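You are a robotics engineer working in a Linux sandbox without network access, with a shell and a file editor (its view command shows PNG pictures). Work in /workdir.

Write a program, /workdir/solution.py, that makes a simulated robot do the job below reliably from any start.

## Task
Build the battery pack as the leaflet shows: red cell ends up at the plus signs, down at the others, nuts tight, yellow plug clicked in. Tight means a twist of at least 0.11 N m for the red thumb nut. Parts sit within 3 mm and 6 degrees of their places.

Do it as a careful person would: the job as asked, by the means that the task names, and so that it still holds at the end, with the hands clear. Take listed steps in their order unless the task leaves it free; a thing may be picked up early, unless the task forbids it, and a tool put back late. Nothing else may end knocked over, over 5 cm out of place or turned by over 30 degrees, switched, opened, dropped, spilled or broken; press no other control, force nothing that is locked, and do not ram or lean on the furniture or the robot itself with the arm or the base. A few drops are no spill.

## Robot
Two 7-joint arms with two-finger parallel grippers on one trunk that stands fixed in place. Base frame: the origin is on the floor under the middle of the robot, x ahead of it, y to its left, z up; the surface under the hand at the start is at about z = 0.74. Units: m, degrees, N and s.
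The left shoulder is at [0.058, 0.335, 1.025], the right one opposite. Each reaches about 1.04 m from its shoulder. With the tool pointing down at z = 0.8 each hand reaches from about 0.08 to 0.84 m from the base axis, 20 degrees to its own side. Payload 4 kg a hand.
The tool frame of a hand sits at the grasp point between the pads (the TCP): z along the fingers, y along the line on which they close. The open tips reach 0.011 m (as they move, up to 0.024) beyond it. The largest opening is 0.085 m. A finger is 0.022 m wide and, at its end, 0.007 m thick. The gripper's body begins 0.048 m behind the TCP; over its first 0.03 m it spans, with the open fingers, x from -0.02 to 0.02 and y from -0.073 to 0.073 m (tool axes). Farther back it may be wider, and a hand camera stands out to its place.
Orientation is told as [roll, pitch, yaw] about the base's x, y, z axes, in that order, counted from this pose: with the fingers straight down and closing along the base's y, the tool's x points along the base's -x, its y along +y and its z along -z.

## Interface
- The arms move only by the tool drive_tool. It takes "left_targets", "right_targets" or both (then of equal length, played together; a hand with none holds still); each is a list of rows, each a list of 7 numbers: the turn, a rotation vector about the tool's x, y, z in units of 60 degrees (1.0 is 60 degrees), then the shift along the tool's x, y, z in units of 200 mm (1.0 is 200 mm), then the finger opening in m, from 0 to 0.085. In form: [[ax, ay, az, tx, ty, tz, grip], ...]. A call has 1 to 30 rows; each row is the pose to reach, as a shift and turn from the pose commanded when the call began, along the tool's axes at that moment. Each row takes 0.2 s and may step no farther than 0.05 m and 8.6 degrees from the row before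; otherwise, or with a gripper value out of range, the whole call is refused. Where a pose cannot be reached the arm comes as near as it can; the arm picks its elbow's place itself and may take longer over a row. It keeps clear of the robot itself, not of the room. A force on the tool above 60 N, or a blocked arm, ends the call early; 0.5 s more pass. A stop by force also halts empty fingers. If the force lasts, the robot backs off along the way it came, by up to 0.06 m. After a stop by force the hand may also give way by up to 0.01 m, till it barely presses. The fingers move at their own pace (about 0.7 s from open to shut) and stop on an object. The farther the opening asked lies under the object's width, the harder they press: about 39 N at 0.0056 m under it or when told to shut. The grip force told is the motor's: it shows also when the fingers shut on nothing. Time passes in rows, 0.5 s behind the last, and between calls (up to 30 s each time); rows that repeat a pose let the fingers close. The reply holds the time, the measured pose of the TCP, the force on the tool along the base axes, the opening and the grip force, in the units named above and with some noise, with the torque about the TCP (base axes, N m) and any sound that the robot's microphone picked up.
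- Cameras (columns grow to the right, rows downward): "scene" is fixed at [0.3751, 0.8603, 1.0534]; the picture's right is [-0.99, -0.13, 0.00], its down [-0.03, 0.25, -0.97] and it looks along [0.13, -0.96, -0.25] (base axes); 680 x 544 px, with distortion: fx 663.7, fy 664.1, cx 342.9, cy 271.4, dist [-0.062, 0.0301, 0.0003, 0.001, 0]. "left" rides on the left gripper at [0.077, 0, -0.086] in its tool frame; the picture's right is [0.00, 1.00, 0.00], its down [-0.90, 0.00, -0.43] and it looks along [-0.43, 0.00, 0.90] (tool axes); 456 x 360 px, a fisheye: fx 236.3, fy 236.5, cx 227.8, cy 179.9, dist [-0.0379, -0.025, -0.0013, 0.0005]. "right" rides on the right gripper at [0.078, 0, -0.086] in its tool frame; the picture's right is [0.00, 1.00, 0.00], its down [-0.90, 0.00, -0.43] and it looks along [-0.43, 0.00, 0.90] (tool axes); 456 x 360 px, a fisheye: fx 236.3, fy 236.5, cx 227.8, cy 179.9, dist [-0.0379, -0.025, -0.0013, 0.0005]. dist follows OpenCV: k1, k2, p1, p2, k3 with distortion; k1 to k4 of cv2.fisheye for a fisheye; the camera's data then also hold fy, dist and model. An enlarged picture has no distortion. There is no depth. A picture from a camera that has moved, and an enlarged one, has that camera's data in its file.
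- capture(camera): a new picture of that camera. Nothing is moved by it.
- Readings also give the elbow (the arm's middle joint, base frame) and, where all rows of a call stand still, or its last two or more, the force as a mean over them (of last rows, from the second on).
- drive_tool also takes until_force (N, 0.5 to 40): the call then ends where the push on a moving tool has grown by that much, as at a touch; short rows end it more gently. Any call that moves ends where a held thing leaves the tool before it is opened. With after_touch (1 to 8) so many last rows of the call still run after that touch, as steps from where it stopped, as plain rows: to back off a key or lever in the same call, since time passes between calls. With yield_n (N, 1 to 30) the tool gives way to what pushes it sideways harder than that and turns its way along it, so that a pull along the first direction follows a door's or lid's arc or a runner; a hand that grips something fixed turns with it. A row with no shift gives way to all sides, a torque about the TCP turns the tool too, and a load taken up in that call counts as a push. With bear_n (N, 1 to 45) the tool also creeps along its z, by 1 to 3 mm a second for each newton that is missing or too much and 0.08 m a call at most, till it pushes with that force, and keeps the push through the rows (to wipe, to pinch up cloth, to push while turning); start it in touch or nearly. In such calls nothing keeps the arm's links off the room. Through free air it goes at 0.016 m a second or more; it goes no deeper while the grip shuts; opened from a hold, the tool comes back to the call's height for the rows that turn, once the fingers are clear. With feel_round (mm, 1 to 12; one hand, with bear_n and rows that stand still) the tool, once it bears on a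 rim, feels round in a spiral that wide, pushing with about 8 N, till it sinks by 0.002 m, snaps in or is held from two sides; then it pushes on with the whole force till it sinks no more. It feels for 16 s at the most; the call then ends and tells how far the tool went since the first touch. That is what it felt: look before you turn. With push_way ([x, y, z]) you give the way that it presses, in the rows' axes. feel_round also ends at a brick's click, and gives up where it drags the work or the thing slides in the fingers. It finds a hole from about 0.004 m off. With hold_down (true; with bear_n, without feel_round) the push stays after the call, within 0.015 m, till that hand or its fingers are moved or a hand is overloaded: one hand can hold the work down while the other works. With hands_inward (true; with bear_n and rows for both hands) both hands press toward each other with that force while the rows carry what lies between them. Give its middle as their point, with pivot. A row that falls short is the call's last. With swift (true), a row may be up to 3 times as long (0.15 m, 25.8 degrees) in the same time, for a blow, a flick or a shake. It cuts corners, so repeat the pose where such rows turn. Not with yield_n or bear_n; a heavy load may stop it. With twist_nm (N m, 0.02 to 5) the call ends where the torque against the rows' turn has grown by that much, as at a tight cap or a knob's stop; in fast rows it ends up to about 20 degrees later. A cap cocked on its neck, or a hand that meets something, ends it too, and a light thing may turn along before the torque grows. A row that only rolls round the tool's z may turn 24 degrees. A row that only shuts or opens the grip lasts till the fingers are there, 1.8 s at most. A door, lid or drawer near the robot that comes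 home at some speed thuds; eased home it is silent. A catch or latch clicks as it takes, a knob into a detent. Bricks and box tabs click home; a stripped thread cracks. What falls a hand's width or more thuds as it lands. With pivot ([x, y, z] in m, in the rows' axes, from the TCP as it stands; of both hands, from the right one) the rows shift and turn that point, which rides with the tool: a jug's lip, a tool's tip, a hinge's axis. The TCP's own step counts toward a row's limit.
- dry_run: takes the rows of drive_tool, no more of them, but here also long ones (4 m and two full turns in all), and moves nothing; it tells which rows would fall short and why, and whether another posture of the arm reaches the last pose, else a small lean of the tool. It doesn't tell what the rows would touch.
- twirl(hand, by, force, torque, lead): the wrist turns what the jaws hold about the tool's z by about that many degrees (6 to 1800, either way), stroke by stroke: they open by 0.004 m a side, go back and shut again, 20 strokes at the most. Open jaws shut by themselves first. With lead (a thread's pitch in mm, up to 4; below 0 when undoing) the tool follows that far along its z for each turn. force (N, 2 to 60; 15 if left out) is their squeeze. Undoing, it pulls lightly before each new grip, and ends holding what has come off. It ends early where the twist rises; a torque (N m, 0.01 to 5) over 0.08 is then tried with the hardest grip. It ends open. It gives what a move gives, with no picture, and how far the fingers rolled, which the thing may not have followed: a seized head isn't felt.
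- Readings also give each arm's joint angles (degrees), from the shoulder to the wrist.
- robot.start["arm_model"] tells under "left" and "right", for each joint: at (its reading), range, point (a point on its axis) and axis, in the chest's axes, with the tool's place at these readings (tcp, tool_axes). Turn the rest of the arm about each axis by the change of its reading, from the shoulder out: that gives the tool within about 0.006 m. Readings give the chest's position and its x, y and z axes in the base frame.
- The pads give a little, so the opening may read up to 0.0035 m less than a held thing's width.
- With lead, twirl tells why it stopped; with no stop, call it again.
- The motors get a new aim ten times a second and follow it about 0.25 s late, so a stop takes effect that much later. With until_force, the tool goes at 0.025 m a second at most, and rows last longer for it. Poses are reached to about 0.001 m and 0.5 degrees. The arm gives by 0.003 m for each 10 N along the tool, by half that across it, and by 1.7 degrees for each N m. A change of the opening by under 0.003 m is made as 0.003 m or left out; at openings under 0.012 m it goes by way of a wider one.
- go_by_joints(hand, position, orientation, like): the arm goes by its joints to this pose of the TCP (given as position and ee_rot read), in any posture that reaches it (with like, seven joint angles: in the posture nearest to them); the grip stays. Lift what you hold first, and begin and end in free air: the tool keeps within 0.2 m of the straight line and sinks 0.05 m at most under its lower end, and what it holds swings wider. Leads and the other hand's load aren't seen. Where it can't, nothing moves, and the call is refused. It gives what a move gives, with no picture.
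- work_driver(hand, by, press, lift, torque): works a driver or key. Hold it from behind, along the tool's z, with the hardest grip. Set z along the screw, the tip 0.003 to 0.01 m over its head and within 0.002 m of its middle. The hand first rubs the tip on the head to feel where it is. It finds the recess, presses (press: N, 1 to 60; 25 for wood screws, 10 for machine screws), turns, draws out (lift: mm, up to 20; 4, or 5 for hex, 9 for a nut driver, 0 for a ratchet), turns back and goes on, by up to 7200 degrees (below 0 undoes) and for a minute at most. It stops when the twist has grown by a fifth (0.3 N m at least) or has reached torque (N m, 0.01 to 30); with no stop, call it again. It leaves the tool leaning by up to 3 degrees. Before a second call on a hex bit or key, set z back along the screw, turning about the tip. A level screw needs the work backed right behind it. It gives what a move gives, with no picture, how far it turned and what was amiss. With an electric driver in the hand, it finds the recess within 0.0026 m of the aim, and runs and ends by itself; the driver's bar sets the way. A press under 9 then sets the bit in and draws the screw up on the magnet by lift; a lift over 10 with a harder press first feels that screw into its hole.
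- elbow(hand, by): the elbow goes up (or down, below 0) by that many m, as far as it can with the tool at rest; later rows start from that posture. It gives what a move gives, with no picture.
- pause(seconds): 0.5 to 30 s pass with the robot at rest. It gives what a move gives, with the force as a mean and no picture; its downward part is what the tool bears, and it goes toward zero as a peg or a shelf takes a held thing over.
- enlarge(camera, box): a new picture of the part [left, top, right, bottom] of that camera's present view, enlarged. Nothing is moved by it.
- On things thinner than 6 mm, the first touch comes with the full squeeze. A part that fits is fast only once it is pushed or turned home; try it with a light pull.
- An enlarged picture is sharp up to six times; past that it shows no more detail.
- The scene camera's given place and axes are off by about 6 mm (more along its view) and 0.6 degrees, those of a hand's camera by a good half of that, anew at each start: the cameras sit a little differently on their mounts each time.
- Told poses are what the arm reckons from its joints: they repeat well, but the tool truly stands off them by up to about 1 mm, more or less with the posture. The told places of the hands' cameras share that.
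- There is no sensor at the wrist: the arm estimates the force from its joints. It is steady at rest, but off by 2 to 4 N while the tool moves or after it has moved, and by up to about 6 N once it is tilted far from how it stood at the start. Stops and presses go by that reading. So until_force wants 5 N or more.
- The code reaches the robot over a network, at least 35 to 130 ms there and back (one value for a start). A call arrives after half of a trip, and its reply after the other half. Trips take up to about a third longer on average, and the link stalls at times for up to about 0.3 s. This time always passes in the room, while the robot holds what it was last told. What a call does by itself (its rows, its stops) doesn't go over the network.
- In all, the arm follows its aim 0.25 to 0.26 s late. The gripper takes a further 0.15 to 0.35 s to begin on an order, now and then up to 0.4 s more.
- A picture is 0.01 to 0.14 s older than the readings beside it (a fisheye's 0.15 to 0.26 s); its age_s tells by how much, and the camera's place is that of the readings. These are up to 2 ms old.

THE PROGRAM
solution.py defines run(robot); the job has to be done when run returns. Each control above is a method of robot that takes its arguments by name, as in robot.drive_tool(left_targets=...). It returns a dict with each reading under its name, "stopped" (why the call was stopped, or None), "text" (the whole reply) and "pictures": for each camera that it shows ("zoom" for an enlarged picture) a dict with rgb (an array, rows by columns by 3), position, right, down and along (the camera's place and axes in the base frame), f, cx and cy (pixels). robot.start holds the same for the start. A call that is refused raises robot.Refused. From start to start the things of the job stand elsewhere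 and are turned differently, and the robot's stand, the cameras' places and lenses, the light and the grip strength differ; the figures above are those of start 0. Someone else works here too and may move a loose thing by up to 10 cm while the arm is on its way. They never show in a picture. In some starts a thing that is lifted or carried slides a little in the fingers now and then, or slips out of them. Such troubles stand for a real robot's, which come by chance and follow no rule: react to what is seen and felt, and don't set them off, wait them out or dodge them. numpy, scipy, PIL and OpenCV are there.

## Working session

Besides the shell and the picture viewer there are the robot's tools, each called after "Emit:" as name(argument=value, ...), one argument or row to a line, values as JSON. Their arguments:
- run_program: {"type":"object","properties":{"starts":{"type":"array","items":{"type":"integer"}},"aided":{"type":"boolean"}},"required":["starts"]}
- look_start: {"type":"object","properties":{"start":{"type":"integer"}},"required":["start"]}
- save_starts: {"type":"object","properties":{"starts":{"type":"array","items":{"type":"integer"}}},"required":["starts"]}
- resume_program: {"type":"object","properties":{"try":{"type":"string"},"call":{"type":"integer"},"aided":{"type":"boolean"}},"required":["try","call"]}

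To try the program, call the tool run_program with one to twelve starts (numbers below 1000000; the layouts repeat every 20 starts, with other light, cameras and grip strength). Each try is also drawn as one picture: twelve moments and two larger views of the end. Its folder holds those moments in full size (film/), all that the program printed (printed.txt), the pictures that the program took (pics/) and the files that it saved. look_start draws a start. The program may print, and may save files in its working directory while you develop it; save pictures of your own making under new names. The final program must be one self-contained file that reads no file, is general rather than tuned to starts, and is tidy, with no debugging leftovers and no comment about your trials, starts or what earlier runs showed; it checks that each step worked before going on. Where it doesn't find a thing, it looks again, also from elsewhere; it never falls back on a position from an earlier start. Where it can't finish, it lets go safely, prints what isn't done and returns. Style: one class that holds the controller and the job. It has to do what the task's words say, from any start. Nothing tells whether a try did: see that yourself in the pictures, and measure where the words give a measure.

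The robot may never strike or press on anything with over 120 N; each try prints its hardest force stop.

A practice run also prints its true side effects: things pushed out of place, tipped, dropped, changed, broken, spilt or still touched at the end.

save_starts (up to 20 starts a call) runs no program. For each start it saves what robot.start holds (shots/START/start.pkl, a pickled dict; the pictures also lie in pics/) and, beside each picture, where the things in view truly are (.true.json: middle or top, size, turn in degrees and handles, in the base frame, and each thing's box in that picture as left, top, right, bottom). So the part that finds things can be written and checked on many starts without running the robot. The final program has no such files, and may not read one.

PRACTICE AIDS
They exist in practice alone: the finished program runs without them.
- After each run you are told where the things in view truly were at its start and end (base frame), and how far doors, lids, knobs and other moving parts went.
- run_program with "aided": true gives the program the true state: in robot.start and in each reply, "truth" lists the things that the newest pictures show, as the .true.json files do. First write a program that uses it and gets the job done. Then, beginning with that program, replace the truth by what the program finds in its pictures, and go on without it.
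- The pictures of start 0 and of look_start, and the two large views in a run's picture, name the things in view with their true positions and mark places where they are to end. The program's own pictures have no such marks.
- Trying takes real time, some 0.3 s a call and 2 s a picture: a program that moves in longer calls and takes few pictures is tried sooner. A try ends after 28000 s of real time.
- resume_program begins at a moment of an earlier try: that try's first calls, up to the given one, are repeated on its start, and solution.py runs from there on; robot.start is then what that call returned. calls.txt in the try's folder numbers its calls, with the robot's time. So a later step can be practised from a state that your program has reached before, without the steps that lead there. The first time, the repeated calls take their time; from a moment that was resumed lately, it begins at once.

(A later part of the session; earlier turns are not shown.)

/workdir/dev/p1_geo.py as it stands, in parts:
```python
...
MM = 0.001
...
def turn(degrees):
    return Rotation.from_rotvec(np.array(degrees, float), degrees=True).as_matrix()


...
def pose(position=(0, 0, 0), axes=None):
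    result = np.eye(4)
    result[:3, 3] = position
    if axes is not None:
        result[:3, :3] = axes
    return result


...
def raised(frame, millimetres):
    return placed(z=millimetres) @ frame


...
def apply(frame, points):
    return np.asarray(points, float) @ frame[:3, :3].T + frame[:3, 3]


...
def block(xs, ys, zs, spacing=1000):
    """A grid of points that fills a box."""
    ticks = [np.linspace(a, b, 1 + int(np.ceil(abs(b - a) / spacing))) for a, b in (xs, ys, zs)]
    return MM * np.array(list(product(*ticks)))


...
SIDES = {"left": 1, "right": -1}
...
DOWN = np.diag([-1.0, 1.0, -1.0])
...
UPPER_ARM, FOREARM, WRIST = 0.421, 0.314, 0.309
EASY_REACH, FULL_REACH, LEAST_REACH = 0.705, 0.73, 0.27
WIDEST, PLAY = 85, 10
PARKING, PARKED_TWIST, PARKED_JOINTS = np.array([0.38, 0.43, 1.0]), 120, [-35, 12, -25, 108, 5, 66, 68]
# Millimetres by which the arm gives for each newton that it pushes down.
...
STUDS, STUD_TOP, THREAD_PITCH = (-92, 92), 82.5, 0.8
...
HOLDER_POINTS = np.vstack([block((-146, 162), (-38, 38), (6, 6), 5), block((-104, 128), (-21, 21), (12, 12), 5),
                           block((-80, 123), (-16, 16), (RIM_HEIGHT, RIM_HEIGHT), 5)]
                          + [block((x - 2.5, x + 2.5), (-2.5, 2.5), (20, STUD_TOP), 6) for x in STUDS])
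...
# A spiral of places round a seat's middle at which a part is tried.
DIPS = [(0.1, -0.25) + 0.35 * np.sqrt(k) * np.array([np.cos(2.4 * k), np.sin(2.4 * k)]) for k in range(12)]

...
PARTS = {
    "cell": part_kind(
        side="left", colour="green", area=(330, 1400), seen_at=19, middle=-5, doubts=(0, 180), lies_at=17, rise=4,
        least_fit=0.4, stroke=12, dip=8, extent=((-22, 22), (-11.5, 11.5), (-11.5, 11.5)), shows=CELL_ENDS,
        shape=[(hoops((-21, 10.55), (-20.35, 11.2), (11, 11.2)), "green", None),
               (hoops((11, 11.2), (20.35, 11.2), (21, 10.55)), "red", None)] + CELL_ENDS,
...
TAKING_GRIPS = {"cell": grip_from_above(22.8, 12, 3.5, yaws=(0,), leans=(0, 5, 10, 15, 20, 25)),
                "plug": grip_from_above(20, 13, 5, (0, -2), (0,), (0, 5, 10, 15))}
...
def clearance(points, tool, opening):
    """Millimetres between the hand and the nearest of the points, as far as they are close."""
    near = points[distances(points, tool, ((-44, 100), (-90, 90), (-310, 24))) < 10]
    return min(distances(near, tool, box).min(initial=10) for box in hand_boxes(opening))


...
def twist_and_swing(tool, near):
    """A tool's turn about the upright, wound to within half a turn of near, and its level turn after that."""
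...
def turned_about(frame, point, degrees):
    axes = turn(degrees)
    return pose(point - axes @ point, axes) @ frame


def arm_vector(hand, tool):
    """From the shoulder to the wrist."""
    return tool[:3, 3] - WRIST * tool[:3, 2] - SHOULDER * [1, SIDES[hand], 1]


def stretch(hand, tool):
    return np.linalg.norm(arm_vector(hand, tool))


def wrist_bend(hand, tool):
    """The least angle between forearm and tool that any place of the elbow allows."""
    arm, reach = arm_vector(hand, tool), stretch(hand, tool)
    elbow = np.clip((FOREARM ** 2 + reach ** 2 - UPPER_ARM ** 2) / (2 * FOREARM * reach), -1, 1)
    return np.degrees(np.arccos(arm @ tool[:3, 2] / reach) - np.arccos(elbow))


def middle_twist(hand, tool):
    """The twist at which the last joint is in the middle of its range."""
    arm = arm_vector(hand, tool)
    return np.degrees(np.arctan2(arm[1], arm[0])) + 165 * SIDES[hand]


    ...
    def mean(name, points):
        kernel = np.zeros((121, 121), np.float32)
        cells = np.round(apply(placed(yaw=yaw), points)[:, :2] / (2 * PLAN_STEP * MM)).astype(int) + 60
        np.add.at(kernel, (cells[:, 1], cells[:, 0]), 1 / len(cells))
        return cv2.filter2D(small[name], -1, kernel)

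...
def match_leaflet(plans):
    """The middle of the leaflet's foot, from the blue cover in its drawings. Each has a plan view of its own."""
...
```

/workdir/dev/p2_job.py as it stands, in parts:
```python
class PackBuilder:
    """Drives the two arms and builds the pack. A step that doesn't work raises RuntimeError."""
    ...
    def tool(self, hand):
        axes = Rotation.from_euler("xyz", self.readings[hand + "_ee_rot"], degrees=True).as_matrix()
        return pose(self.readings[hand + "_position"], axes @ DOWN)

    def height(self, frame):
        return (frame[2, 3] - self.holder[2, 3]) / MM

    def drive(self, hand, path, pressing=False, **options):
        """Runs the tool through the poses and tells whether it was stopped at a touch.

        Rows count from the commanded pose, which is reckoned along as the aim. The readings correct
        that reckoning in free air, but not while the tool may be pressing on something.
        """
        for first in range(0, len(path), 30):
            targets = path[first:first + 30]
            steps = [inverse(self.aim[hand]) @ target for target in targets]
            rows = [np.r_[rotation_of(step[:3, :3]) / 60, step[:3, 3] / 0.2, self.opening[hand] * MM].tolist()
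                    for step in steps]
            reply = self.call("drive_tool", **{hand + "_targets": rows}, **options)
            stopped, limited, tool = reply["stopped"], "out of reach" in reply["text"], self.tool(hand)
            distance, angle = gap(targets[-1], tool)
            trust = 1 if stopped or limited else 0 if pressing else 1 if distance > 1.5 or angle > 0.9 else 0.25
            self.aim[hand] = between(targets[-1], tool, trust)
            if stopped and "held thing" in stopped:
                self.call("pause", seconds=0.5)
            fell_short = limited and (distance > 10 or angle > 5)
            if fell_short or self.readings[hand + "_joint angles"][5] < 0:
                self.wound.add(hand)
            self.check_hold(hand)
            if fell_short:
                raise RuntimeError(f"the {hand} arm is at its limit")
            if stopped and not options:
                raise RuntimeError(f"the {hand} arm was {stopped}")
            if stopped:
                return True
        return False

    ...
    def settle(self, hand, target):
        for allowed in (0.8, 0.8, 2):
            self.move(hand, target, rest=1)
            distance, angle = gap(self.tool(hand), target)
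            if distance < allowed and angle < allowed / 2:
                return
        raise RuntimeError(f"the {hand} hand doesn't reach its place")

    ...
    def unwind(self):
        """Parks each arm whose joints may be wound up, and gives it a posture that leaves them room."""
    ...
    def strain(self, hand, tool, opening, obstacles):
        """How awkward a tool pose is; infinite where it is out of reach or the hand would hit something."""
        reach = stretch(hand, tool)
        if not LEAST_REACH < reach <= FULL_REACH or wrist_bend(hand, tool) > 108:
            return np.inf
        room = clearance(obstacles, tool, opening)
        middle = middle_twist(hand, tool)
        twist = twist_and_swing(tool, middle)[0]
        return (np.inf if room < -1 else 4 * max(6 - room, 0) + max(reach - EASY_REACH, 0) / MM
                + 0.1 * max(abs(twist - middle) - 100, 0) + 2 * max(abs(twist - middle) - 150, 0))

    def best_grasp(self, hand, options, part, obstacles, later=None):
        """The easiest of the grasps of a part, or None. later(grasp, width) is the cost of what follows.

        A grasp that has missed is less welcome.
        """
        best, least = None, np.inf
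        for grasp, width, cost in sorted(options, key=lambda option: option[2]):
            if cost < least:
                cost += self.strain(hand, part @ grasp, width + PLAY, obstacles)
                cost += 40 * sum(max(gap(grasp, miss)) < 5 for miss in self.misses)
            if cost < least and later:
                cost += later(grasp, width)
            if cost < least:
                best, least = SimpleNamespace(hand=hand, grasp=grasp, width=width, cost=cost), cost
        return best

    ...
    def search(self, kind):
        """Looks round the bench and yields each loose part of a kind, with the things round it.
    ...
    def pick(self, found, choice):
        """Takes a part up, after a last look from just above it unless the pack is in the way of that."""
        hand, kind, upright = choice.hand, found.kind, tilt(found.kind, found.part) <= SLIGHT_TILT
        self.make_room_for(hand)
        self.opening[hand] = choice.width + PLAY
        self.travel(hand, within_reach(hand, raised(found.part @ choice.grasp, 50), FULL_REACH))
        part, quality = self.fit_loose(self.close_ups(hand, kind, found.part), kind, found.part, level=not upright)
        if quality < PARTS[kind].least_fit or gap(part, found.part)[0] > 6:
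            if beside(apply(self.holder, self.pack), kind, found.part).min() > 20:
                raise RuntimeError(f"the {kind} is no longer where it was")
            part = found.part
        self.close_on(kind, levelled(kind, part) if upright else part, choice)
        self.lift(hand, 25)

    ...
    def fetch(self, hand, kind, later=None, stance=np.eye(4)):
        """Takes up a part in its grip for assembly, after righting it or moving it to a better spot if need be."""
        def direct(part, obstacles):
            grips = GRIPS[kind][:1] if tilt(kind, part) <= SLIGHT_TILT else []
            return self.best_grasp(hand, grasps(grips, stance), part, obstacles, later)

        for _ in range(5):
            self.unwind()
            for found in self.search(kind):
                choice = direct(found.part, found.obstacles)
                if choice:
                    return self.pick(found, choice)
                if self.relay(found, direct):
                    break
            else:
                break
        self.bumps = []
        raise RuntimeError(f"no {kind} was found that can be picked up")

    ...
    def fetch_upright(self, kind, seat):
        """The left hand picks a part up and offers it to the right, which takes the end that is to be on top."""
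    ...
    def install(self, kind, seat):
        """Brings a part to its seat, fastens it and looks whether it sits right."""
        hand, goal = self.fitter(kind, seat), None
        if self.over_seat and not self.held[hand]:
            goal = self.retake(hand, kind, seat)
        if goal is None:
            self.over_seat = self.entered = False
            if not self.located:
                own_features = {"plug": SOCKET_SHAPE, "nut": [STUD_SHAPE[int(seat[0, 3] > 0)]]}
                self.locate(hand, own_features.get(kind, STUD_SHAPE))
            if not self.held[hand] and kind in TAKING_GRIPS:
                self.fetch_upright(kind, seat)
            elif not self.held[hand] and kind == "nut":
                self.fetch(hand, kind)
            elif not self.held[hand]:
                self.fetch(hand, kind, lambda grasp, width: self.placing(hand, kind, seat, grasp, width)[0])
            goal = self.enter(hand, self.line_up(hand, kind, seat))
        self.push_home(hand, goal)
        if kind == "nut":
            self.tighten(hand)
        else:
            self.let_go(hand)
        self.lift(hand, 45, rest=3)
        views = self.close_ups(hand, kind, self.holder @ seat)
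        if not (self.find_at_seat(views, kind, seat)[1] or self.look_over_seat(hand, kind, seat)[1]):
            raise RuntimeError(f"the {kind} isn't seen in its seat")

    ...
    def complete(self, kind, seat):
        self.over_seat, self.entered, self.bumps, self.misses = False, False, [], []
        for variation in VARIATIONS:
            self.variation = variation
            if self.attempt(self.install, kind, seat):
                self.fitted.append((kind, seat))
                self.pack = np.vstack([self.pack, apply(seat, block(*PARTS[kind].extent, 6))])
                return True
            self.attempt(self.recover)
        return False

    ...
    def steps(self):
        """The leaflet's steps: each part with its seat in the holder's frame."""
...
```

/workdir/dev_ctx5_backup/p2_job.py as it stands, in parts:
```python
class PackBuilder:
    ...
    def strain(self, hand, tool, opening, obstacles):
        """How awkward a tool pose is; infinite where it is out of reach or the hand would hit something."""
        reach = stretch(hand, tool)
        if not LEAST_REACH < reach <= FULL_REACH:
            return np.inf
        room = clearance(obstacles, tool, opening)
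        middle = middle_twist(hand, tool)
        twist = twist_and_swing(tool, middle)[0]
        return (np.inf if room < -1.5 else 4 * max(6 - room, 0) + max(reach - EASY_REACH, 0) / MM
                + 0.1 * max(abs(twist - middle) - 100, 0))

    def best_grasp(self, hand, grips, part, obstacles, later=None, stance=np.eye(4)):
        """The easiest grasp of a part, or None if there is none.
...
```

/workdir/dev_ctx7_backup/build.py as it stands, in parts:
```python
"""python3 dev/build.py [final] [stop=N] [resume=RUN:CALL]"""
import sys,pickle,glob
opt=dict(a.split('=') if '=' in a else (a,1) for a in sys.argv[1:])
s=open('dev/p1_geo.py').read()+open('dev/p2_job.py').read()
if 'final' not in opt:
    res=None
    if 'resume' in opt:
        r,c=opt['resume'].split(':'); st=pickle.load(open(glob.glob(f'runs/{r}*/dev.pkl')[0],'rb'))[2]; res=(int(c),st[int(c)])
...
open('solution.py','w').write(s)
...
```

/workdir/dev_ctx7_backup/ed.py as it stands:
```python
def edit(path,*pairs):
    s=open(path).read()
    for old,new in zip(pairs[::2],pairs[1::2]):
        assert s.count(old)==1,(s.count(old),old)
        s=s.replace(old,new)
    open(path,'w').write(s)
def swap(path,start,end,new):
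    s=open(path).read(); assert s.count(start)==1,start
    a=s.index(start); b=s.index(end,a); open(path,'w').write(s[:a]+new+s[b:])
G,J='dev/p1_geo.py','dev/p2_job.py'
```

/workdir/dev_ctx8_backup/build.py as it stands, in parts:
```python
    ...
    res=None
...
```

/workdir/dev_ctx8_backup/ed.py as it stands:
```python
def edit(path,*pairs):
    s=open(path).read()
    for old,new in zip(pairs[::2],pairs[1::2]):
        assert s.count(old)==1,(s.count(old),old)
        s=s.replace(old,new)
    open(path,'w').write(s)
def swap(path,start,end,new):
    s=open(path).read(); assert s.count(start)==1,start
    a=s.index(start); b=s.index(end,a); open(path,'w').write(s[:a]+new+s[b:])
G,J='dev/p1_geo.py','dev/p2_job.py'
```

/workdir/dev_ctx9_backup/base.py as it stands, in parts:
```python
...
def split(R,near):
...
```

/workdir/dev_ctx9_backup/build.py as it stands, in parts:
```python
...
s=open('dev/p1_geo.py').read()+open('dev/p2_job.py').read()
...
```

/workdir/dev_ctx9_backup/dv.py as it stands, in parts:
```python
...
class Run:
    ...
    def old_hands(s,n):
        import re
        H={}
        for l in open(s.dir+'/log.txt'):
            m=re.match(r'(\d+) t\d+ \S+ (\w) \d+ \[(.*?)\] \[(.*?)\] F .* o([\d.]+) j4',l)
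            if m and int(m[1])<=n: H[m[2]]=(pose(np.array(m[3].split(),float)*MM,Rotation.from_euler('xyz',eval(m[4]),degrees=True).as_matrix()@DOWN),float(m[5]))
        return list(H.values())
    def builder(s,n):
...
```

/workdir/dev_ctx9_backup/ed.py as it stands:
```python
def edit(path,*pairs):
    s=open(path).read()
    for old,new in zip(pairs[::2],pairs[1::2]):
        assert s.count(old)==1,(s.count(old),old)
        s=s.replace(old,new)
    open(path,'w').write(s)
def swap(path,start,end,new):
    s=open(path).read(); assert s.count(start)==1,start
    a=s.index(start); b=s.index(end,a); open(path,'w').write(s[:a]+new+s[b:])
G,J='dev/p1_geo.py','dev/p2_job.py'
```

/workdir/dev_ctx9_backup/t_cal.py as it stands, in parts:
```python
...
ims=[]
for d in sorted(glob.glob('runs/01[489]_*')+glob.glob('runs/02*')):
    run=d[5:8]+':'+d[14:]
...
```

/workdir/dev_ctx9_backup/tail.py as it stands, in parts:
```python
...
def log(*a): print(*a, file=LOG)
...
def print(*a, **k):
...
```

View /workdir/dev/m.png

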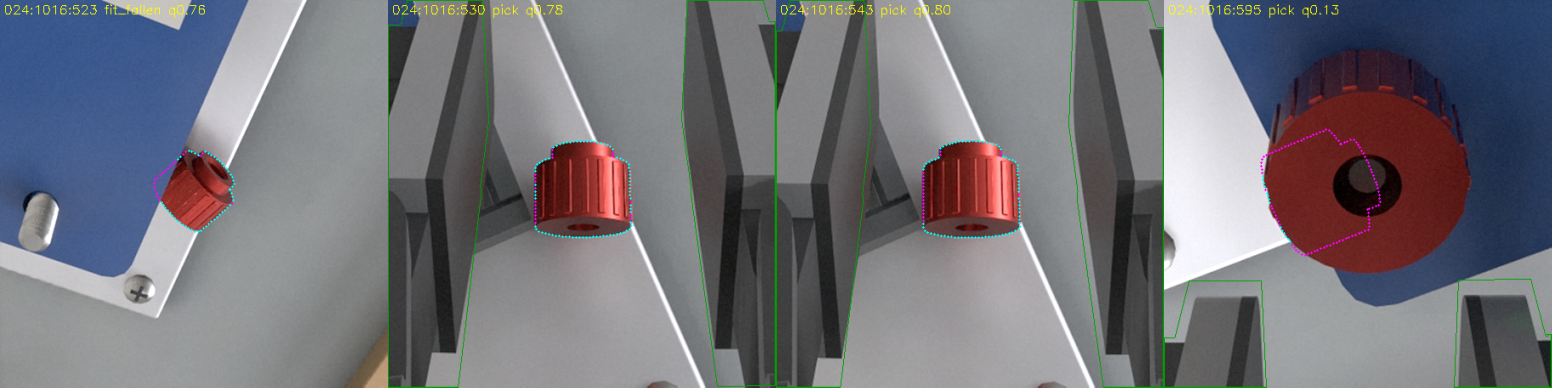

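```bash
cd /workdir && export OMP_NUM_THREADS=1; cat runs/0{19,20,21,22,23,24}_*/log.txt | grep -a "PRINT Trouble" | grep -v slipped | sed 's/left\|right/X/' | sort | uniq -c | sort -rn | cut -c1-100 | head -24; cat > /tmp/j7.py <<'E'
import sys,re; sys.path.insert(0,'dev')
from dv import *
R=[]
def forearm(hand,tool):
    arm,reach=arm_vector(hand,tool),stretch(hand,tool)
    a=np.degrees(np.arccos(np.clip((FOREARM**2+reach**2-UPPER_ARM**2)/(2*FOREARM*reach),-1,1))); ax=np.cross(Z,arm)
    return turn(a*ax/np.linalg.norm(ax))@arm/reach
for d in glob.glob('runs/019*')+glob.glob('runs/02*'):
    for l in open(d+'/log.txt'):
        m=re.match(r'(\d+) t\d+ (\S+) (\w) \d+ \[(.*?)\] \[(.*?)\] F .* J\((.*?)\)',l)
        if m and m[2].startswith(('travel','close_on')):
            h={'l':'left','r':'right'}[m[3]]; T=pose(np.array(m[4].split(),float)*MM,Rotation.from_euler('xyz',eval(m[5]),degrees=True).as_matrix()@DOWN); J=list(map(float,m[6].split()))
            mid=middle_twist(h,T); old=twist_and_swing(T,mid)[0]-mid; x,y,z=forearm(h,T)@T[:3,:3]; new=(-np.degrees(np.arctan2(y,-x))-165*SIDES[h]+180)%360-180
            R.append((np.degrees(np.arccos(-T[2,2])),J[5],J[6],-SIDES[h]*old,-SIDES[h]*new,np.degrees(np.arccos(z))))
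            if 'out of reach' in l and not m[2].startswith('travel<park'): print(d[5:],m[1],m[2][:28],m[3],m[5],m[6],'old %.0f new %.0f bend %.0f'%R[-1][3:],re.search(r': (.{0,22})',l[l.index('(row'):])[1])
R=np.array(R); w=lambda a:np.abs((a+180)%360-180)
for lo,hi in ((0,10),(10,30),(30,47),(47,90)):
    r=R[(R[:,0]>=lo)&(R[:,0]<hi)&(R[:,1]>15)]; print(lo,len(r),np.percentile(w(r[:,2]-r[:,3]),[50,90,99]),np.percentile(w(r[:,2]-r[:,4]),[50,90,99]))
E
python3 /tmp/j7.py | tail -32
```

```text
     82 PRINT Trouble: the holder couldn't be measured.
     40 PRINT Trouble: no frame was found that can be picked up.
     31 PRINT Trouble: the X hand missed the plug.
     23 PRINT Trouble: the cover is no longer where it was.
     18 PRINT Trouble: the cover isn't seen in its seat.
     15 PRINT Trouble: no nut was found that can be picked up.
     13 PRINT Trouble: no cover was found that can be picked up.
     12 PRINT Trouble: the frame isn't seen in its seat.
     10 PRINT Trouble: the X hand missed the nut.
      9 PRINT Trouble: the X hand met something on its way to the plug.
      6 PRINT Trouble: the X hand missed the frame.
      5 PRINT Trouble: the X arm is at its limit.
      5 PRINT Trouble: no plug was found that can be picked up.
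      4 PRINT Trouble: the plug can't be gripped where it is.
      4 PRINT Trouble: the link doesn't find its way into its seat.
      4 PRINT Trouble: the cover doesn't find its way into its seat.
      4 PRINT Trouble: the X hand doesn't reach its place.
      3 PRINT Trouble: the frame is no longer where it was.
      3 PRINT Trouble: the X hand missed the link.
      3 PRINT Trouble: the X hand missed the cover.
      3 PRINT Trouble: the X arm was stopped in row 3 (right hand): the held thing left the tool; th
      3 PRINT Trouble: no link was found that can be picked up.
      2 PRINT Trouble: the signs or the leaflet weren't made out.
      2 PRINT Trouble: the plug is no longer where it was.
019_start604 90 travel<locate r 0.2, 0.7, -91.0 9 86 -118 83 -91 -117 176 old 34 new 35 bend 60 joint 6, 7 at its end 
019_start604 92 travel<locate r 0.2, 0.1, -90.2 -17 85 -120 106 -104 -117 175 old 54 new 54 bend 51 joint 6, 7 at its end 
024_start1016 733 travel<put_down<relay<fetch< r 31.4, 19.2, -55.1 66 84 104 130 -108 118 175 old 87 new -175 bend 26 joint 6, 7 at its end 
020_start708 585 travel<fetch_upright l -0.2, -26.9, -93.0 12 118 -144 104 115 117 -175 old -134 new -91 bend 31 joint 6, 7 at its end 
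023_start917 113 travel<hand_over<upset<compl r 0.0, 40.1, -180.0 -61 58 -60 145 -33 -51 67 old 5 new 167 bend 44 joint 4 at its end (1 
021_start804 90 travel<locate r -0.1, 1.2, -91.2 10 86 -118 83 -90 -117 176 old 34 new 35 bend 60 joint 6, 7 at its end 
021_start804 92 travel<locate r 0.1, 0.1, -90.3 -16 85 -120 106 -104 -117 176 old 53 new 53 bend 51 joint 6, 7 at its end 
022_start917 314 travel<hand_over<upset<compl r 0.1, 40.0, 179.1 -40 42 -27 145 -4 -41 28 old 2 new 167 bend 44 joint 4 at its end (1 
0 11898 [15.21 49.39 72.06] [15.06 49.23 72.34]
10 1117 [19.56 54.85 83.21] [15.84 42.1  74.26]
30 525 [ 63.59  90.44 112.14] [ 17.01  45.9  132.16]
47 242 [ 56.66  93.41 106.65] [ 16.67  54.29 159.29]/tmp/j7.py:14: RuntimeWarning: invalid value encountered in arccos
  R.append((np.degrees(np.arccos(-T[2,2])),J[5],J[6],-SIDES[h]*old,-SIDES[h]*new,np.degrees(np.arccos(z))))
```

```bash
cd /workdir && export OMP_NUM_THREADS=1; grep -a "^8[0-9] \|^9[0-3] " runs/021_start804/log.txt | sed 's/ F \[.*J(/ J(/' | cut -c1-150; cat > /tmp/j8.py <<'E'
exec(open('/tmp/j7.py').read().split("for d in")[0])
import collections
C=collections.defaultdict(list)
for d in glob.glob('runs/024*')+glob.glob('runs/021*'):
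    for l in open(d+'/log.txt'):
        m=re.match(r'(\d+) t\d+ (\S+) (\w) \d+ \[(.*?)\] \[(.*?)\] F .* J\((.*?)\)',l)
        if m:
            h={'l':'left','r':'right'}[m[3]]; T=pose(np.array(m[4].split(),float)*MM,Rotation.from_euler('xyz',eval(m[5]),degrees=True).as_matrix()@DOWN); J=list(map(float,m[6].split()))
            mid=middle_twist(h,T); old=twist_and_swing(T,mid)[0]-mid; x,y,z=forearm(h,T)@T[:3,:3]; new=(-np.degrees(np.arctan2(y,-x))-165*SIDES[h]+180)%360-180
            c=lambda a:0.1*max(abs(a)-100,0)+2*max(abs(a)-150,0)
            if abs(c(new)-c(old))>3: C[m[2][:30]+m[3]].append((c(old),c(new),J[5],J[6]))
for k,v in C.items(): print(k,len(v),np.median(v,0))
E
python3 /tmp/j8.py
```

```text
80 t152 travel<line_up r 12 [378.8  51.  825.2] [0.1, 5.2, -95.9] J(12 58 -67 97 -121 -62 168) 
82 t154 line_up r 3 [417.6  47.1 825. ] [-0.2, 4.8, -96.0] J(10 60 -67 92 -121 -64 174) 
83 t157 line_up r 11 [458.6  42.9 817.2] [-0.2, 4.9, -96.5] J(7 70 -78 86 -111 -75 175) 
84 t158 settle<line_up r 2 [458.7  43.  814.5] [-0.2, 4.9, -96.5] J(7 70 -78 86 -111 -75 175) 
85 t160 enter r 10 [458.4  42.4 807.7] [-0.2, 4.9, -96.0] J(7 71 -77 86 -110 -74 175) 
86 t162 push_home r 4 [458.8  42.8 801.6] [-0.2, 4.8, -96.0] J(7 71 -77 87 -110 -74 175) ["stopped in row 4 (right hand): the force on the tool change
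87 t163 set_fingers<let_go r 1 [458.9  42.8 801.6] [-0.2, 4.9, -96.0] J(7 71 -77 87 -110 -74 175) 
88 t166 lift r 9 [458.2  42.6 846.9] [-0.2, 4.9, -96.0] J(6 70 -82 84 -111 -80 175) 
90 t168 travel<locate r 6 [460.5   3.8 904.1] [-0.1, 1.2, -91.2] J(10 86 -118 83 -90 -117 176) ['right hand out of reach, approached as far as the arm
92 t170 travel<locate r 10 [ 436.3 -187.5  907.4] [0.1, 0.1, -90.3] J(-16 85 -120 106 -104 -117 176) ['right hand out of reach, approached as far as t
travel<hand_over<fetch_uprightr 27 [  0.     3.54  70.   155.  ]
hand_over<fetch_uprightr 69 [  0.     4.11  67.   157.  ]
settle<hand_over<fetch_uprightr 43 [  0.     4.05  68.   156.  ]
set_fingers<take_hold<hand_over 37 [  0.     4.23  67.   157.  ]
travel<put_down<relay<fetchl 2 [  1.6    2.43  17.5  -31.5 ]
put_down<relay<fetchl 2 [  1.6    4.73  15.5  -30.  ]
set_fingers<let_go<put_down<rel 6 [  1.58   2.28   6.5  -69.  ]
lift<put_down<relay<fetchl 2 [  1.6    2.32  18.5  -32.5 ]
travel<put_down<relay<fetch<fel 4 [  1.59   1.97   8.5  -69.5 ]
put_down<relay<fetch<fetch_uprl 4 [  1.58   2.27   6.   -69.  ]
lift<put_down<relay<fetch<fetcl 4 [  1.57   1.74  10.   -68.5 ]
travel<pick<relay<fetch<fetch_r 5 [  0.     4.94  60.   157.  ]
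close_on<pick<relay<fetch<fetcr 10 [  0.    27.58  62.   165.  ]
settle<close_on<pick<relay<fetr 9 [  0.    23.25  62.   162.  ]
set_fingers<take_hold<close_onr 6 [  0.    28.84  64.   165.5 ]
lift<pick<relay<fetch<fetch_upr 5 [  0.    21.61  61.   162.  ]
travel<put_down<relay<fetch<fer 1 [  0.    58.24 118.   175.  ]
travel<parkr 2 [  0.    58.02 118.   175.  ]
travel<hand_over<fetch_uprightl 1 [  3.16   0.    36.   -64.  ]
set_fingers<let_go<hand_over<fl 1 [  3.17   0.    36.   -64.  ]
travel<pick<fetchl 1 [  8.63   4.48  59.   137.  ]
travel<pick<relay<fetchl 2 [  0.    26.26 -23.5  -73.  ]
close_on<pick<relay<fetchl 2 [  0.    38.25 -39.   -80.  ]
settle<close_on<pick<relay<fetl 12 [   0.     24.18   34.5  -110.  ]
set_fingers<take_hold<close_onl 21 [   0.28   20.58   40.   -122.  ]
lift<pick<relay<fetchl 1 [  0.    41.15 -38.   -79.  ]
travel<pick<fetch<fetch_uprighl 5 [ 12.06   8.47  35.   123.  ]
close_on<pick<fetch<fetch_upril 10 [ 11.68   7.03  30.   117.  ]
settle<close_on<pick<fetch<fetl 5 [ 11.18   6.58  30.   117.  ]
lift<pick<fetch<fetch_uprightl 5 [ 11.66   8.36  30.   118.  ]
travel<line_upr 8 [  3.33   0.1   49.5  -53.  ]
travel<fetch_uprightr 36 [  0.     3.61  68.   155.  ]
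fetch_uprightr 86 [  0.    4.3  65.  157. ]
settle<fetch_uprightr 54 [  0.     4.09  59.   156.  ]
set_fingers<take_hold<fetch_upr 43 [  0.     4.41  65.   158.  ]
travel<fetch_uprightl 4 [  3.51   0.    35.5  -67.  ]
set_fingers<let_go<fetch_uprigl 3 [  3.51   0.    33.   -67.  ]
travel<pick<relay<fetchr 2 [  0.     3.52  73.   153.  ]
close_on<pick<relay<fetchr 2 [  0.     4.01  70.5  157.5 ]
lift<pick<relay<fetchr 1 [  0.     3.81  71.   156.  ]
travel<pick<relay<fetch<fetch_l 14 [   0.     23.04   47.   -122.5 ]
close_on<pick<relay<fetch<fetcl 21 [   0.     20.13   41.   -123.  ]
lift<pick<relay<fetch<fetch_upl 3 [   0.     23.64   27.   -136.  ]
take_hold<close_on<pick<relay<l 5 [   0.47   19.94   40.   -124.  ]
```

```bash
cd /workdir && export OMP_NUM_THREADS=1; cat > dev/t_take.py <<'E'
import sys; sys.path.insert(0,'dev')
from dv import *
seen=set()
for d in sorted(glob.glob('runs/02[014]*'),reverse=True):
    k=int(d[14:])%20
    r=Run(d[5:8]+':'+d[14:]); n=max(n for n in r.views if 'holder' in r.views[n])
    if k in seen or n<300: continue
    seen.add(k); b=r.builder(n); b.bumps=[]; b.misses=[]; b.held={'left':1}; out=[]
    b.hand_over=lambda m,t: out.append('%.0f/%.0f/%.0f'%(b.height(m),np.degrees(np.arccos(abs(t.grasp[0,2]))),t.cost))
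    b.plus=[1,0]*3; S=b.steps(); b.pack=HOLDER_POINTS; b.fitted=[]; b.attempt=lambda *a:True
    for kind,seat in S:
        if kind in TAKING_GRIPS: b.fetch_upright(kind,seat)
        b.complete(kind,seat)
    print(k,'%.0f'%(b.holder[0,3]/MM),*out)
E
python3 dev/t_take.py | sort -n > /tmp/a.txt; python3 - <<'E'
import sys; sys.path.insert(0,'dev')
from ed import *
swap(G,'def wrist_bend(hand, tool):','def middle_twist','''def wrist_angles(hand, tool):
    """The least bend of the wrist that any place of the elbow allows, and its roll with the elbow up."""
    arm, reach = arm_vector(hand, tool), stretch(hand, tool)
    droop = np.degrees(np.arccos((FOREARM ** 2 + reach ** 2 - UPPER_ARM ** 2) / (2 * FOREARM * reach)))
    x, y, _ = turn(droop * np.cross(Z, arm) / np.hypot(*arm[:2])) @ arm @ tool[:3, :3]
    roll = np.degrees(np.arctan2(y, -x)) + MIDDLE_ROLL * SIDES[hand]
    return np.degrees(np.arccos(arm @ tool[:3, 2] / reach)) - droop, abs((roll + 180) % 360 - 180)


''')
edit(G,'+ 165 * SIDES[hand]','+ MIDDLE_ROLL * SIDES[hand]','WIDEST, PLAY = 85, 10\n','MIDDLE_ROLL = 165\nWIDEST, PLAY = 85, 10\n')
swap(J,'''        if not LEAST_REACH < reach <= FULL_REACH or''','''    def best_grasp''','''        if not LEAST_REACH < reach <= FULL_REACH:
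            return np.inf
        (bend, roll), room = wrist_angles(hand, tool), clearance(obstacles, tool, opening)
        if bend > 108 or room < -1:
            return np.inf
        return (4 * max(6 - room, 0) + max(reach - EASY_REACH, 0) / MM
                + 0.1 * max(roll - 100, 0) + 2 * max(roll - 150, 0))

''')
edit(J,'''                self.pack = np.vstack([self.pack, apply(seat, block(*PARTS[kind].extent, 6))])
''','''                points = apply(seat, block(*PARTS[kind].extent, 6))
                # Hands come from above, so the room under a part is taken too.
                self.pack = np.vstack([self.pack, points, points[::2] * (1, 1, 0.6)])
''','''            if not self.located:
''','''            self.unwind()
            if not self.located:
''')
E
python3 dev/t_take.py | sort -n > /tmp/b.txt; diff <(sed 's/\/[0-9]* / /g;s/\/[0-9]*$//' /tmp/a.txt) <(sed 's/\/[0-9]* / /g;s/\/[0-9]*$//' /tmp/b.txt) | grep -c '^>'; paste -d'\n' /tmp/a.txt /tmp/b.txt | sort -s -k2,2n | sed -n '1,14p;37,40p'
```

```text
18
4 452 65/5/3 65/0/0 65/0/0 65/0/2 65/0/2 65/0/3 65/15/18
4 452 80/0/9 65/5/8 65/5/8 65/5/12 65/5/12 65/5/11 65/15/17
1 471 65/5/3 65/0/0 65/0/0 65/0/2 65/0/2 65/0/3 65/15/18
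1 471 65/0/8 65/0/5 65/0/5 65/0/7 65/0/7 65/0/8 65/15/17
13 490 65/5/3 65/0/0 65/0/0 65/0/2 65/0/2 65/0/3 65/15/16
13 490 65/0/8 65/0/4 65/0/4 65/0/6 65/0/6 65/0/8 65/15/17
11 497 65/5/3 65/0/0 65/0/0 65/0/2 65/0/2 65/0/3 65/15/17
11 497 65/0/7 65/0/3 65/0/3 65/0/5 65/0/5 65/0/7 65/15/17
15 497 65/5/3 65/0/0 65/0/0 65/0/2 65/0/2 65/0/3 65/15/17
15 497 65/0/8 65/0/4 65/0/4 65/0/6 65/0/6 65/0/8 65/15/17
3 504 65/5/3 65/0/0 65/0/0 65/0/2 65/0/2 65/0/3 65/15/16
3 504 65/0/8 65/0/4 65/0/4 65/0/6 65/0/6 65/0/8 65/15/17
18 522 65/5/3 65/0/0 65/0/0 65/0/2 65/0/2 65/0/3 65/15/18
18 522 65/0/7 65/0/4 65/0/4 65/0/6 65/0/6 65/0/7 65/15/17
12 680 65/10/6 65/0/0 65/0/0 65/5/7 65/0/2 65/0/3 65/15/14
12 680 65/10/8 65/0/1 65/0/1 65/5/9 65/0/3 65/0/4 65/15/16
9 714 65/20/12 65/10/8 65/5/3 65/15/13 65/10/10 65/0/3 65/15/17
9 714 65/20/15 65/10/10 65/5/4 65/15/16 65/10/12 65/0/4 65/15/18
```

```bash
cd /workdir && export OMP_NUM_THREADS=1; sed -n 28,92p dev/tail.py | cut -c1-220
```

```text
    note(who, views, shape, used[0], slack, axes, reaches, r, len(used))
    return r
_print = print
def print(*a, **k):
    if 'file' in k: return _print(*a, **k)
    _print(*a, **k); _print('PRINT', *a, file=LOG)
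class Dev(PackBuilder):
    def __init__(s, robot):
        global DEV; DEV = s
        s.n = 0; s.fits = []; s.views = {}; s.states = {}
        super().__init__(robot)
    def call(s, control, **a):
        s.n += 1; r = super().call(control, **a)
        odd = [l for l in r['text'].split('\n') if l and not l.startswith(('left_', 'right_', 'chest', 't:')) and 'allow a turn' not in l]
        if control not in ('capture', 'enlarge'):
            h = a.get('hand') or ('left' if 'left_targets' in a else 'right')
            f = sys._getframe(1); names = []
            while f and f.f_code.co_name not in ('build', 'run', 'install', 'attempt'): names.append(f.f_code.co_name); f = f.f_back
            if f is None or True: log('%d t%.0f' % (s.n, r['t']), '<'.join(n for n in dict.fromkeys(names) if n not in ('call', 'drive', 'move', '<lambda>', 'make_room_for', 'prepare'))[:34], h[0], len(a.get(h + '_target
        return r
    def view(s, hand, picture):
        v = super().view(hand, picture); v['n'] = s.n
        s.views[s.n] = {**{k: x for k, x in v.items() if k not in ('smooth', 'rgb', 'fingers')}, 'hand': hand, 'hands': [(s.tool(h), s.readings[h + '_opening'] / MM) for h in SIDES], 'gains': np.array(s.cameras[hand].gai
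        return v
    def settle(s, hand, target):
        try: super().settle(hand, target)
        finally: log('   settled %.2f mm %.2f deg' % gap(s.tool(hand), target))
    def calibrate(s, hand):
        try: super().calibrate(hand)
        finally: log('CAL', hand, fmt(s.cameras[hand].correction), 'holder', fmt(s.holder), s.cameras[hand].gains)
    def pick(s, found, choice):
        log('PICK', found.kind, fmt(found.part), choice.hand, 'cost %.1f' % choice.cost, fmt(choice.grasp @ pose(axes=DOWN))); super().pick(found, choice)
    def spot(s, view, kind):
        r = super().spot(view, kind); log('   spot', kind, view['n'], [fmt(g) for g in r]); return r
    def measure_held(s, hand, *a, **k):
        r = super().measure_held(hand, *a, **k); log('   held', fmt(pose(axes=DOWN) @ inverse(s.held[hand].grasp))); return r
    def shortfall(s, hand, goal):
        r = super().shortfall(hand, goal); e = apply(inverse(s.holder), [s.held_part(hand)[:3, 3], goal[:3, 3]]) / MM
        if sys._getframe(1).f_code.co_name == 'enter': log('   dip', s.held[hand].kind, 'lag %.2f' % (r - PARTS[s.held[hand].kind].dip), 'off %.2f %.2f' % tuple((e[0] - e[1])[:2]))
        return r
    def push_home(s, hand, goal):
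        try: super().push_home(hand, goal)
        finally:
            if s.held[hand]: log('   short %.2f' % (s.height(s.held_part(hand)) - s.height(goal)), 'snapped', s.snapped)
    def find_at_seat(s, *a):
        r = super().find_at_seat(*a); log('   seated', r[1]); return r
    def complete(s, kind, seat):
        s.states[s.n] = pickle.dumps(dict(aim=s.aim, opening=s.opening, held=s.held, holder=s.holder, leaflet=s.leaflet, pack=s.pack, plus=s.plus, cams={h: (c.correction, c.gains, c.mount, {k: (v if k != 'rgb' else v.sha
        log('=== STEP', kind, fmt(seat), 'after call', s.n, 't %.0f cpu %.0f' % (s.readings['t'], time.process_time())); return super().complete(kind, seat)
    def prepare(s):
        s.first = 0
        if not RESUME: return super().prepare()
        st = pickle.loads(RESUME[1]); s.n = RESUME[0]; s.first = st['index']; s.plus = st.get('plus', [True, False] * 3); s.wound = set()
        for k in ('aim', 'opening', 'held', 'holder', 'leaflet', 'pack'): setattr(s, k, st[k])
        for h, (c, g, m, lens) in st['cams'].items(): s.cameras[h] = SimpleNamespace(correction=c, gains=g, mount=m, lens={**lens, 'rgb': np.zeros(lens['rgb'])})
    def steps(s): return super().steps()[s.first:STOP]
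def run(robot):
    if RESUME:
        lens = dict(position=np.zeros(3), right=X, down=Y, along=Z)
        robot.start['pictures'] = {h: lens for h in SIDES}
    d = Dev(robot)
    try: d.build()
    except Exception: log(traceback.format_exc()); raise
    finally: pickle.dump((d.views, d.fits, d.states), open('dev.pkl', 'wb'))
```

```bash
cd /workdir && export OMP_NUM_THREADS=1; cat > /tmp/dip2.py <<'E'
import re,glob,sys,numpy as np
from scipy.spatial.transform import Rotation as Ro
from scipy.optimize import minimize
D={}
def P(l):
    k=re.match(r'\d+ t\d+ \S+ (\w) \d+ \[(.*?)\] \[(.*?)\]',l); return np.array(k[2].split(),float)+Ro.from_euler('xyz',eval(k[3]),degrees=True).apply([0,0,-27])
for d in sorted(sum((glob.glob('runs/'+p) for p in '018*,019*,02[0-4]*'.split(',')),[])):
    L=open(d+'/log.txt').read().split('\n')
    for i,l in enumerate(L):
        m=re.match(r'\s+dip (\w+) lag (\S+) off (\S+) (\S+)',l)
        if m and 'settled' in L[i-2] and ' enter ' in L[i-1]:
            dd=P(L[i-3])-P(L[i-1]); D.setdefault(m[1],[]).append((float(m[2])>{'plug':2.5,'frame':1}.get(m[1],1.4),float(m[4])+dd[0],-float(m[3])+dd[1],*dd[:2]))
np.set_printoptions(precision=2,suppress=True)
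for k,v in D.items():
    v=np.array(v); f=v[:,0]>0
    if f.sum(): print(k,len(v),'fails',f.sum(),'pre ok',v[~f,1:3].mean(0),'pre fail',v[f,1:3].mean(0),'sd',v[:,1:3].std(0),'drift ok',-v[~f,3:].mean(0),'fail',-v[f,3:].mean(0))
E
python3 /tmp/dip2.py
```

```text
frame 64 fails 18 pre ok [0.09 0.1 ] pre fail [0.08 0.09] sd [0.26 0.26] drift ok [-0.06  0.01] fail [0.28 0.19]
link 138 fails 4 pre ok [0.05 0.04] pre fail [-0.03 -0.2 ] sd [0.33 0.27] drift ok [0.03 0.02] fail [0.83 0.6 ]
cover 80 fails 4 pre ok [0.08 0.06] pre fail [0.04 0.14] sd [0.29 0.28] drift ok [-0.03 -0.01] fail [0.41 0.27]
nut 83 fails 4 pre ok [ 0.05 -0.04] pre fail [0.09 0.01] sd [0.28 0.27] drift ok [-0.06 -0.05] fail [ 0.57 -0.33]
plug 42 fails 10 pre ok [ 0.07 -0.06] pre fail [-0.01 -0.07] sd [0.3  0.32] drift ok [0.06 0.17] fail [0.47 0.11]
```

```bash
cd /workdir && export OMP_NUM_THREADS=1; python3 - <<'E'
import sys; sys.path.insert(0,'dev')
from ed import *
edit(G,'[(0.1, -0.25) + 0.35 *','[0.35 *')
E
cat > dev/exp_cock.py <<'E'

import random
Dev0 = Dev
class Dev(Dev0):
    def steps(s): return [x for x in PackBuilder.steps(s) if x[0] in ('frame', 'cover')]
    def complete(s, kind, seat):
        s.mode = random.choice(['push', 'push', 'dips']); print(kind, s.mode); return super().complete(kind, seat)
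    def enter(s, hand, goal):
        global DIPS
        mode, s.mode = s.mode, None
        bad = turned_about(goal, apply(goal, random.choice(STUDS) * MM * X), random.choice([-1, 1]) * 0.75 * Z)
        if mode == 'push':
            s.settle(hand, raised(bad @ s.held[hand].grasp, PARTS[s.held[hand].kind].dip + 7)); return bad
        if mode == 'dips':
            old, DIPS = DIPS, DIPS[:3]; lift, s.lift = s.lift, lambda *a: None
            try: return super().enter(hand, bad)
            except RuntimeError: log('   BAD DIPS OVER')
            finally: DIPS = old; s.lift = lift
        return super().enter(hand, goal)
E
python3 dev/build.py && timeout 500 python3 dev/fake.py 1 0.03 | tail -3;  python3 dev/build.py exp=cock
```

```text
Traceback (most recent call last):
  File "/workdir/dev/fake.py", line 83, in <module>
    random.seed(seed); r=Fake(); r.b=B(r); r.b.build(); print('seed',seed,'calls',r.n,'rows',r.rows,'x',r.b.holder[0,3].round(3),'cpu %.0f'%time.process_time())
                                           ~~~~~~~~~^^
  File "<string>", line 1679, in build
  File "<string>", line 1637, in attempt
  File "/workdir/dev/fake.py", line 57, in prepare
    s.leaflet=apply(s.holder@placed(0,135),LEAFLET_POINTS); s.unwind()
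                                                            ~~~~~~~~^^
  File "<string>", line 866, in unwind
  File "<string>", line 1637, in attempt
  File "<string>", line 860, in park
  File "<string>", line 855, in travel
  File "<string>", line 765, in drive
  File "<string>", line 741, in call
  File "/workdir/dev/fake.py", line 24, in drive_tool
    if stretch(h,U)>0.7335 or stretch(h,U)<0.245 or abs(j7)>172 or wrist_bend(h,U)>112 or c<-1:
                                                                   ^^^^^^^^^^
NameError: name 'wrist_bend' is not defined
```

```bash
cd /workdir && export OMP_NUM_THREADS=1; sed -i 's/wrist_bend(h,U)/wrist_angles(h,U)[0]/g' dev/fake.py; python3 dev/build.py && timeout 500 python3 dev/fake.py 1 0.03 | tail -3;  python3 dev/build.py exp=cock
```

```text
Trouble: the nut doesn't find its way into its seat.
   put nut l w 16 tilt 0 gap 0.0 [  0. -75.];The pack is built.
seed 0 calls 701 rows 4517 x 0.671 cpu 11
```

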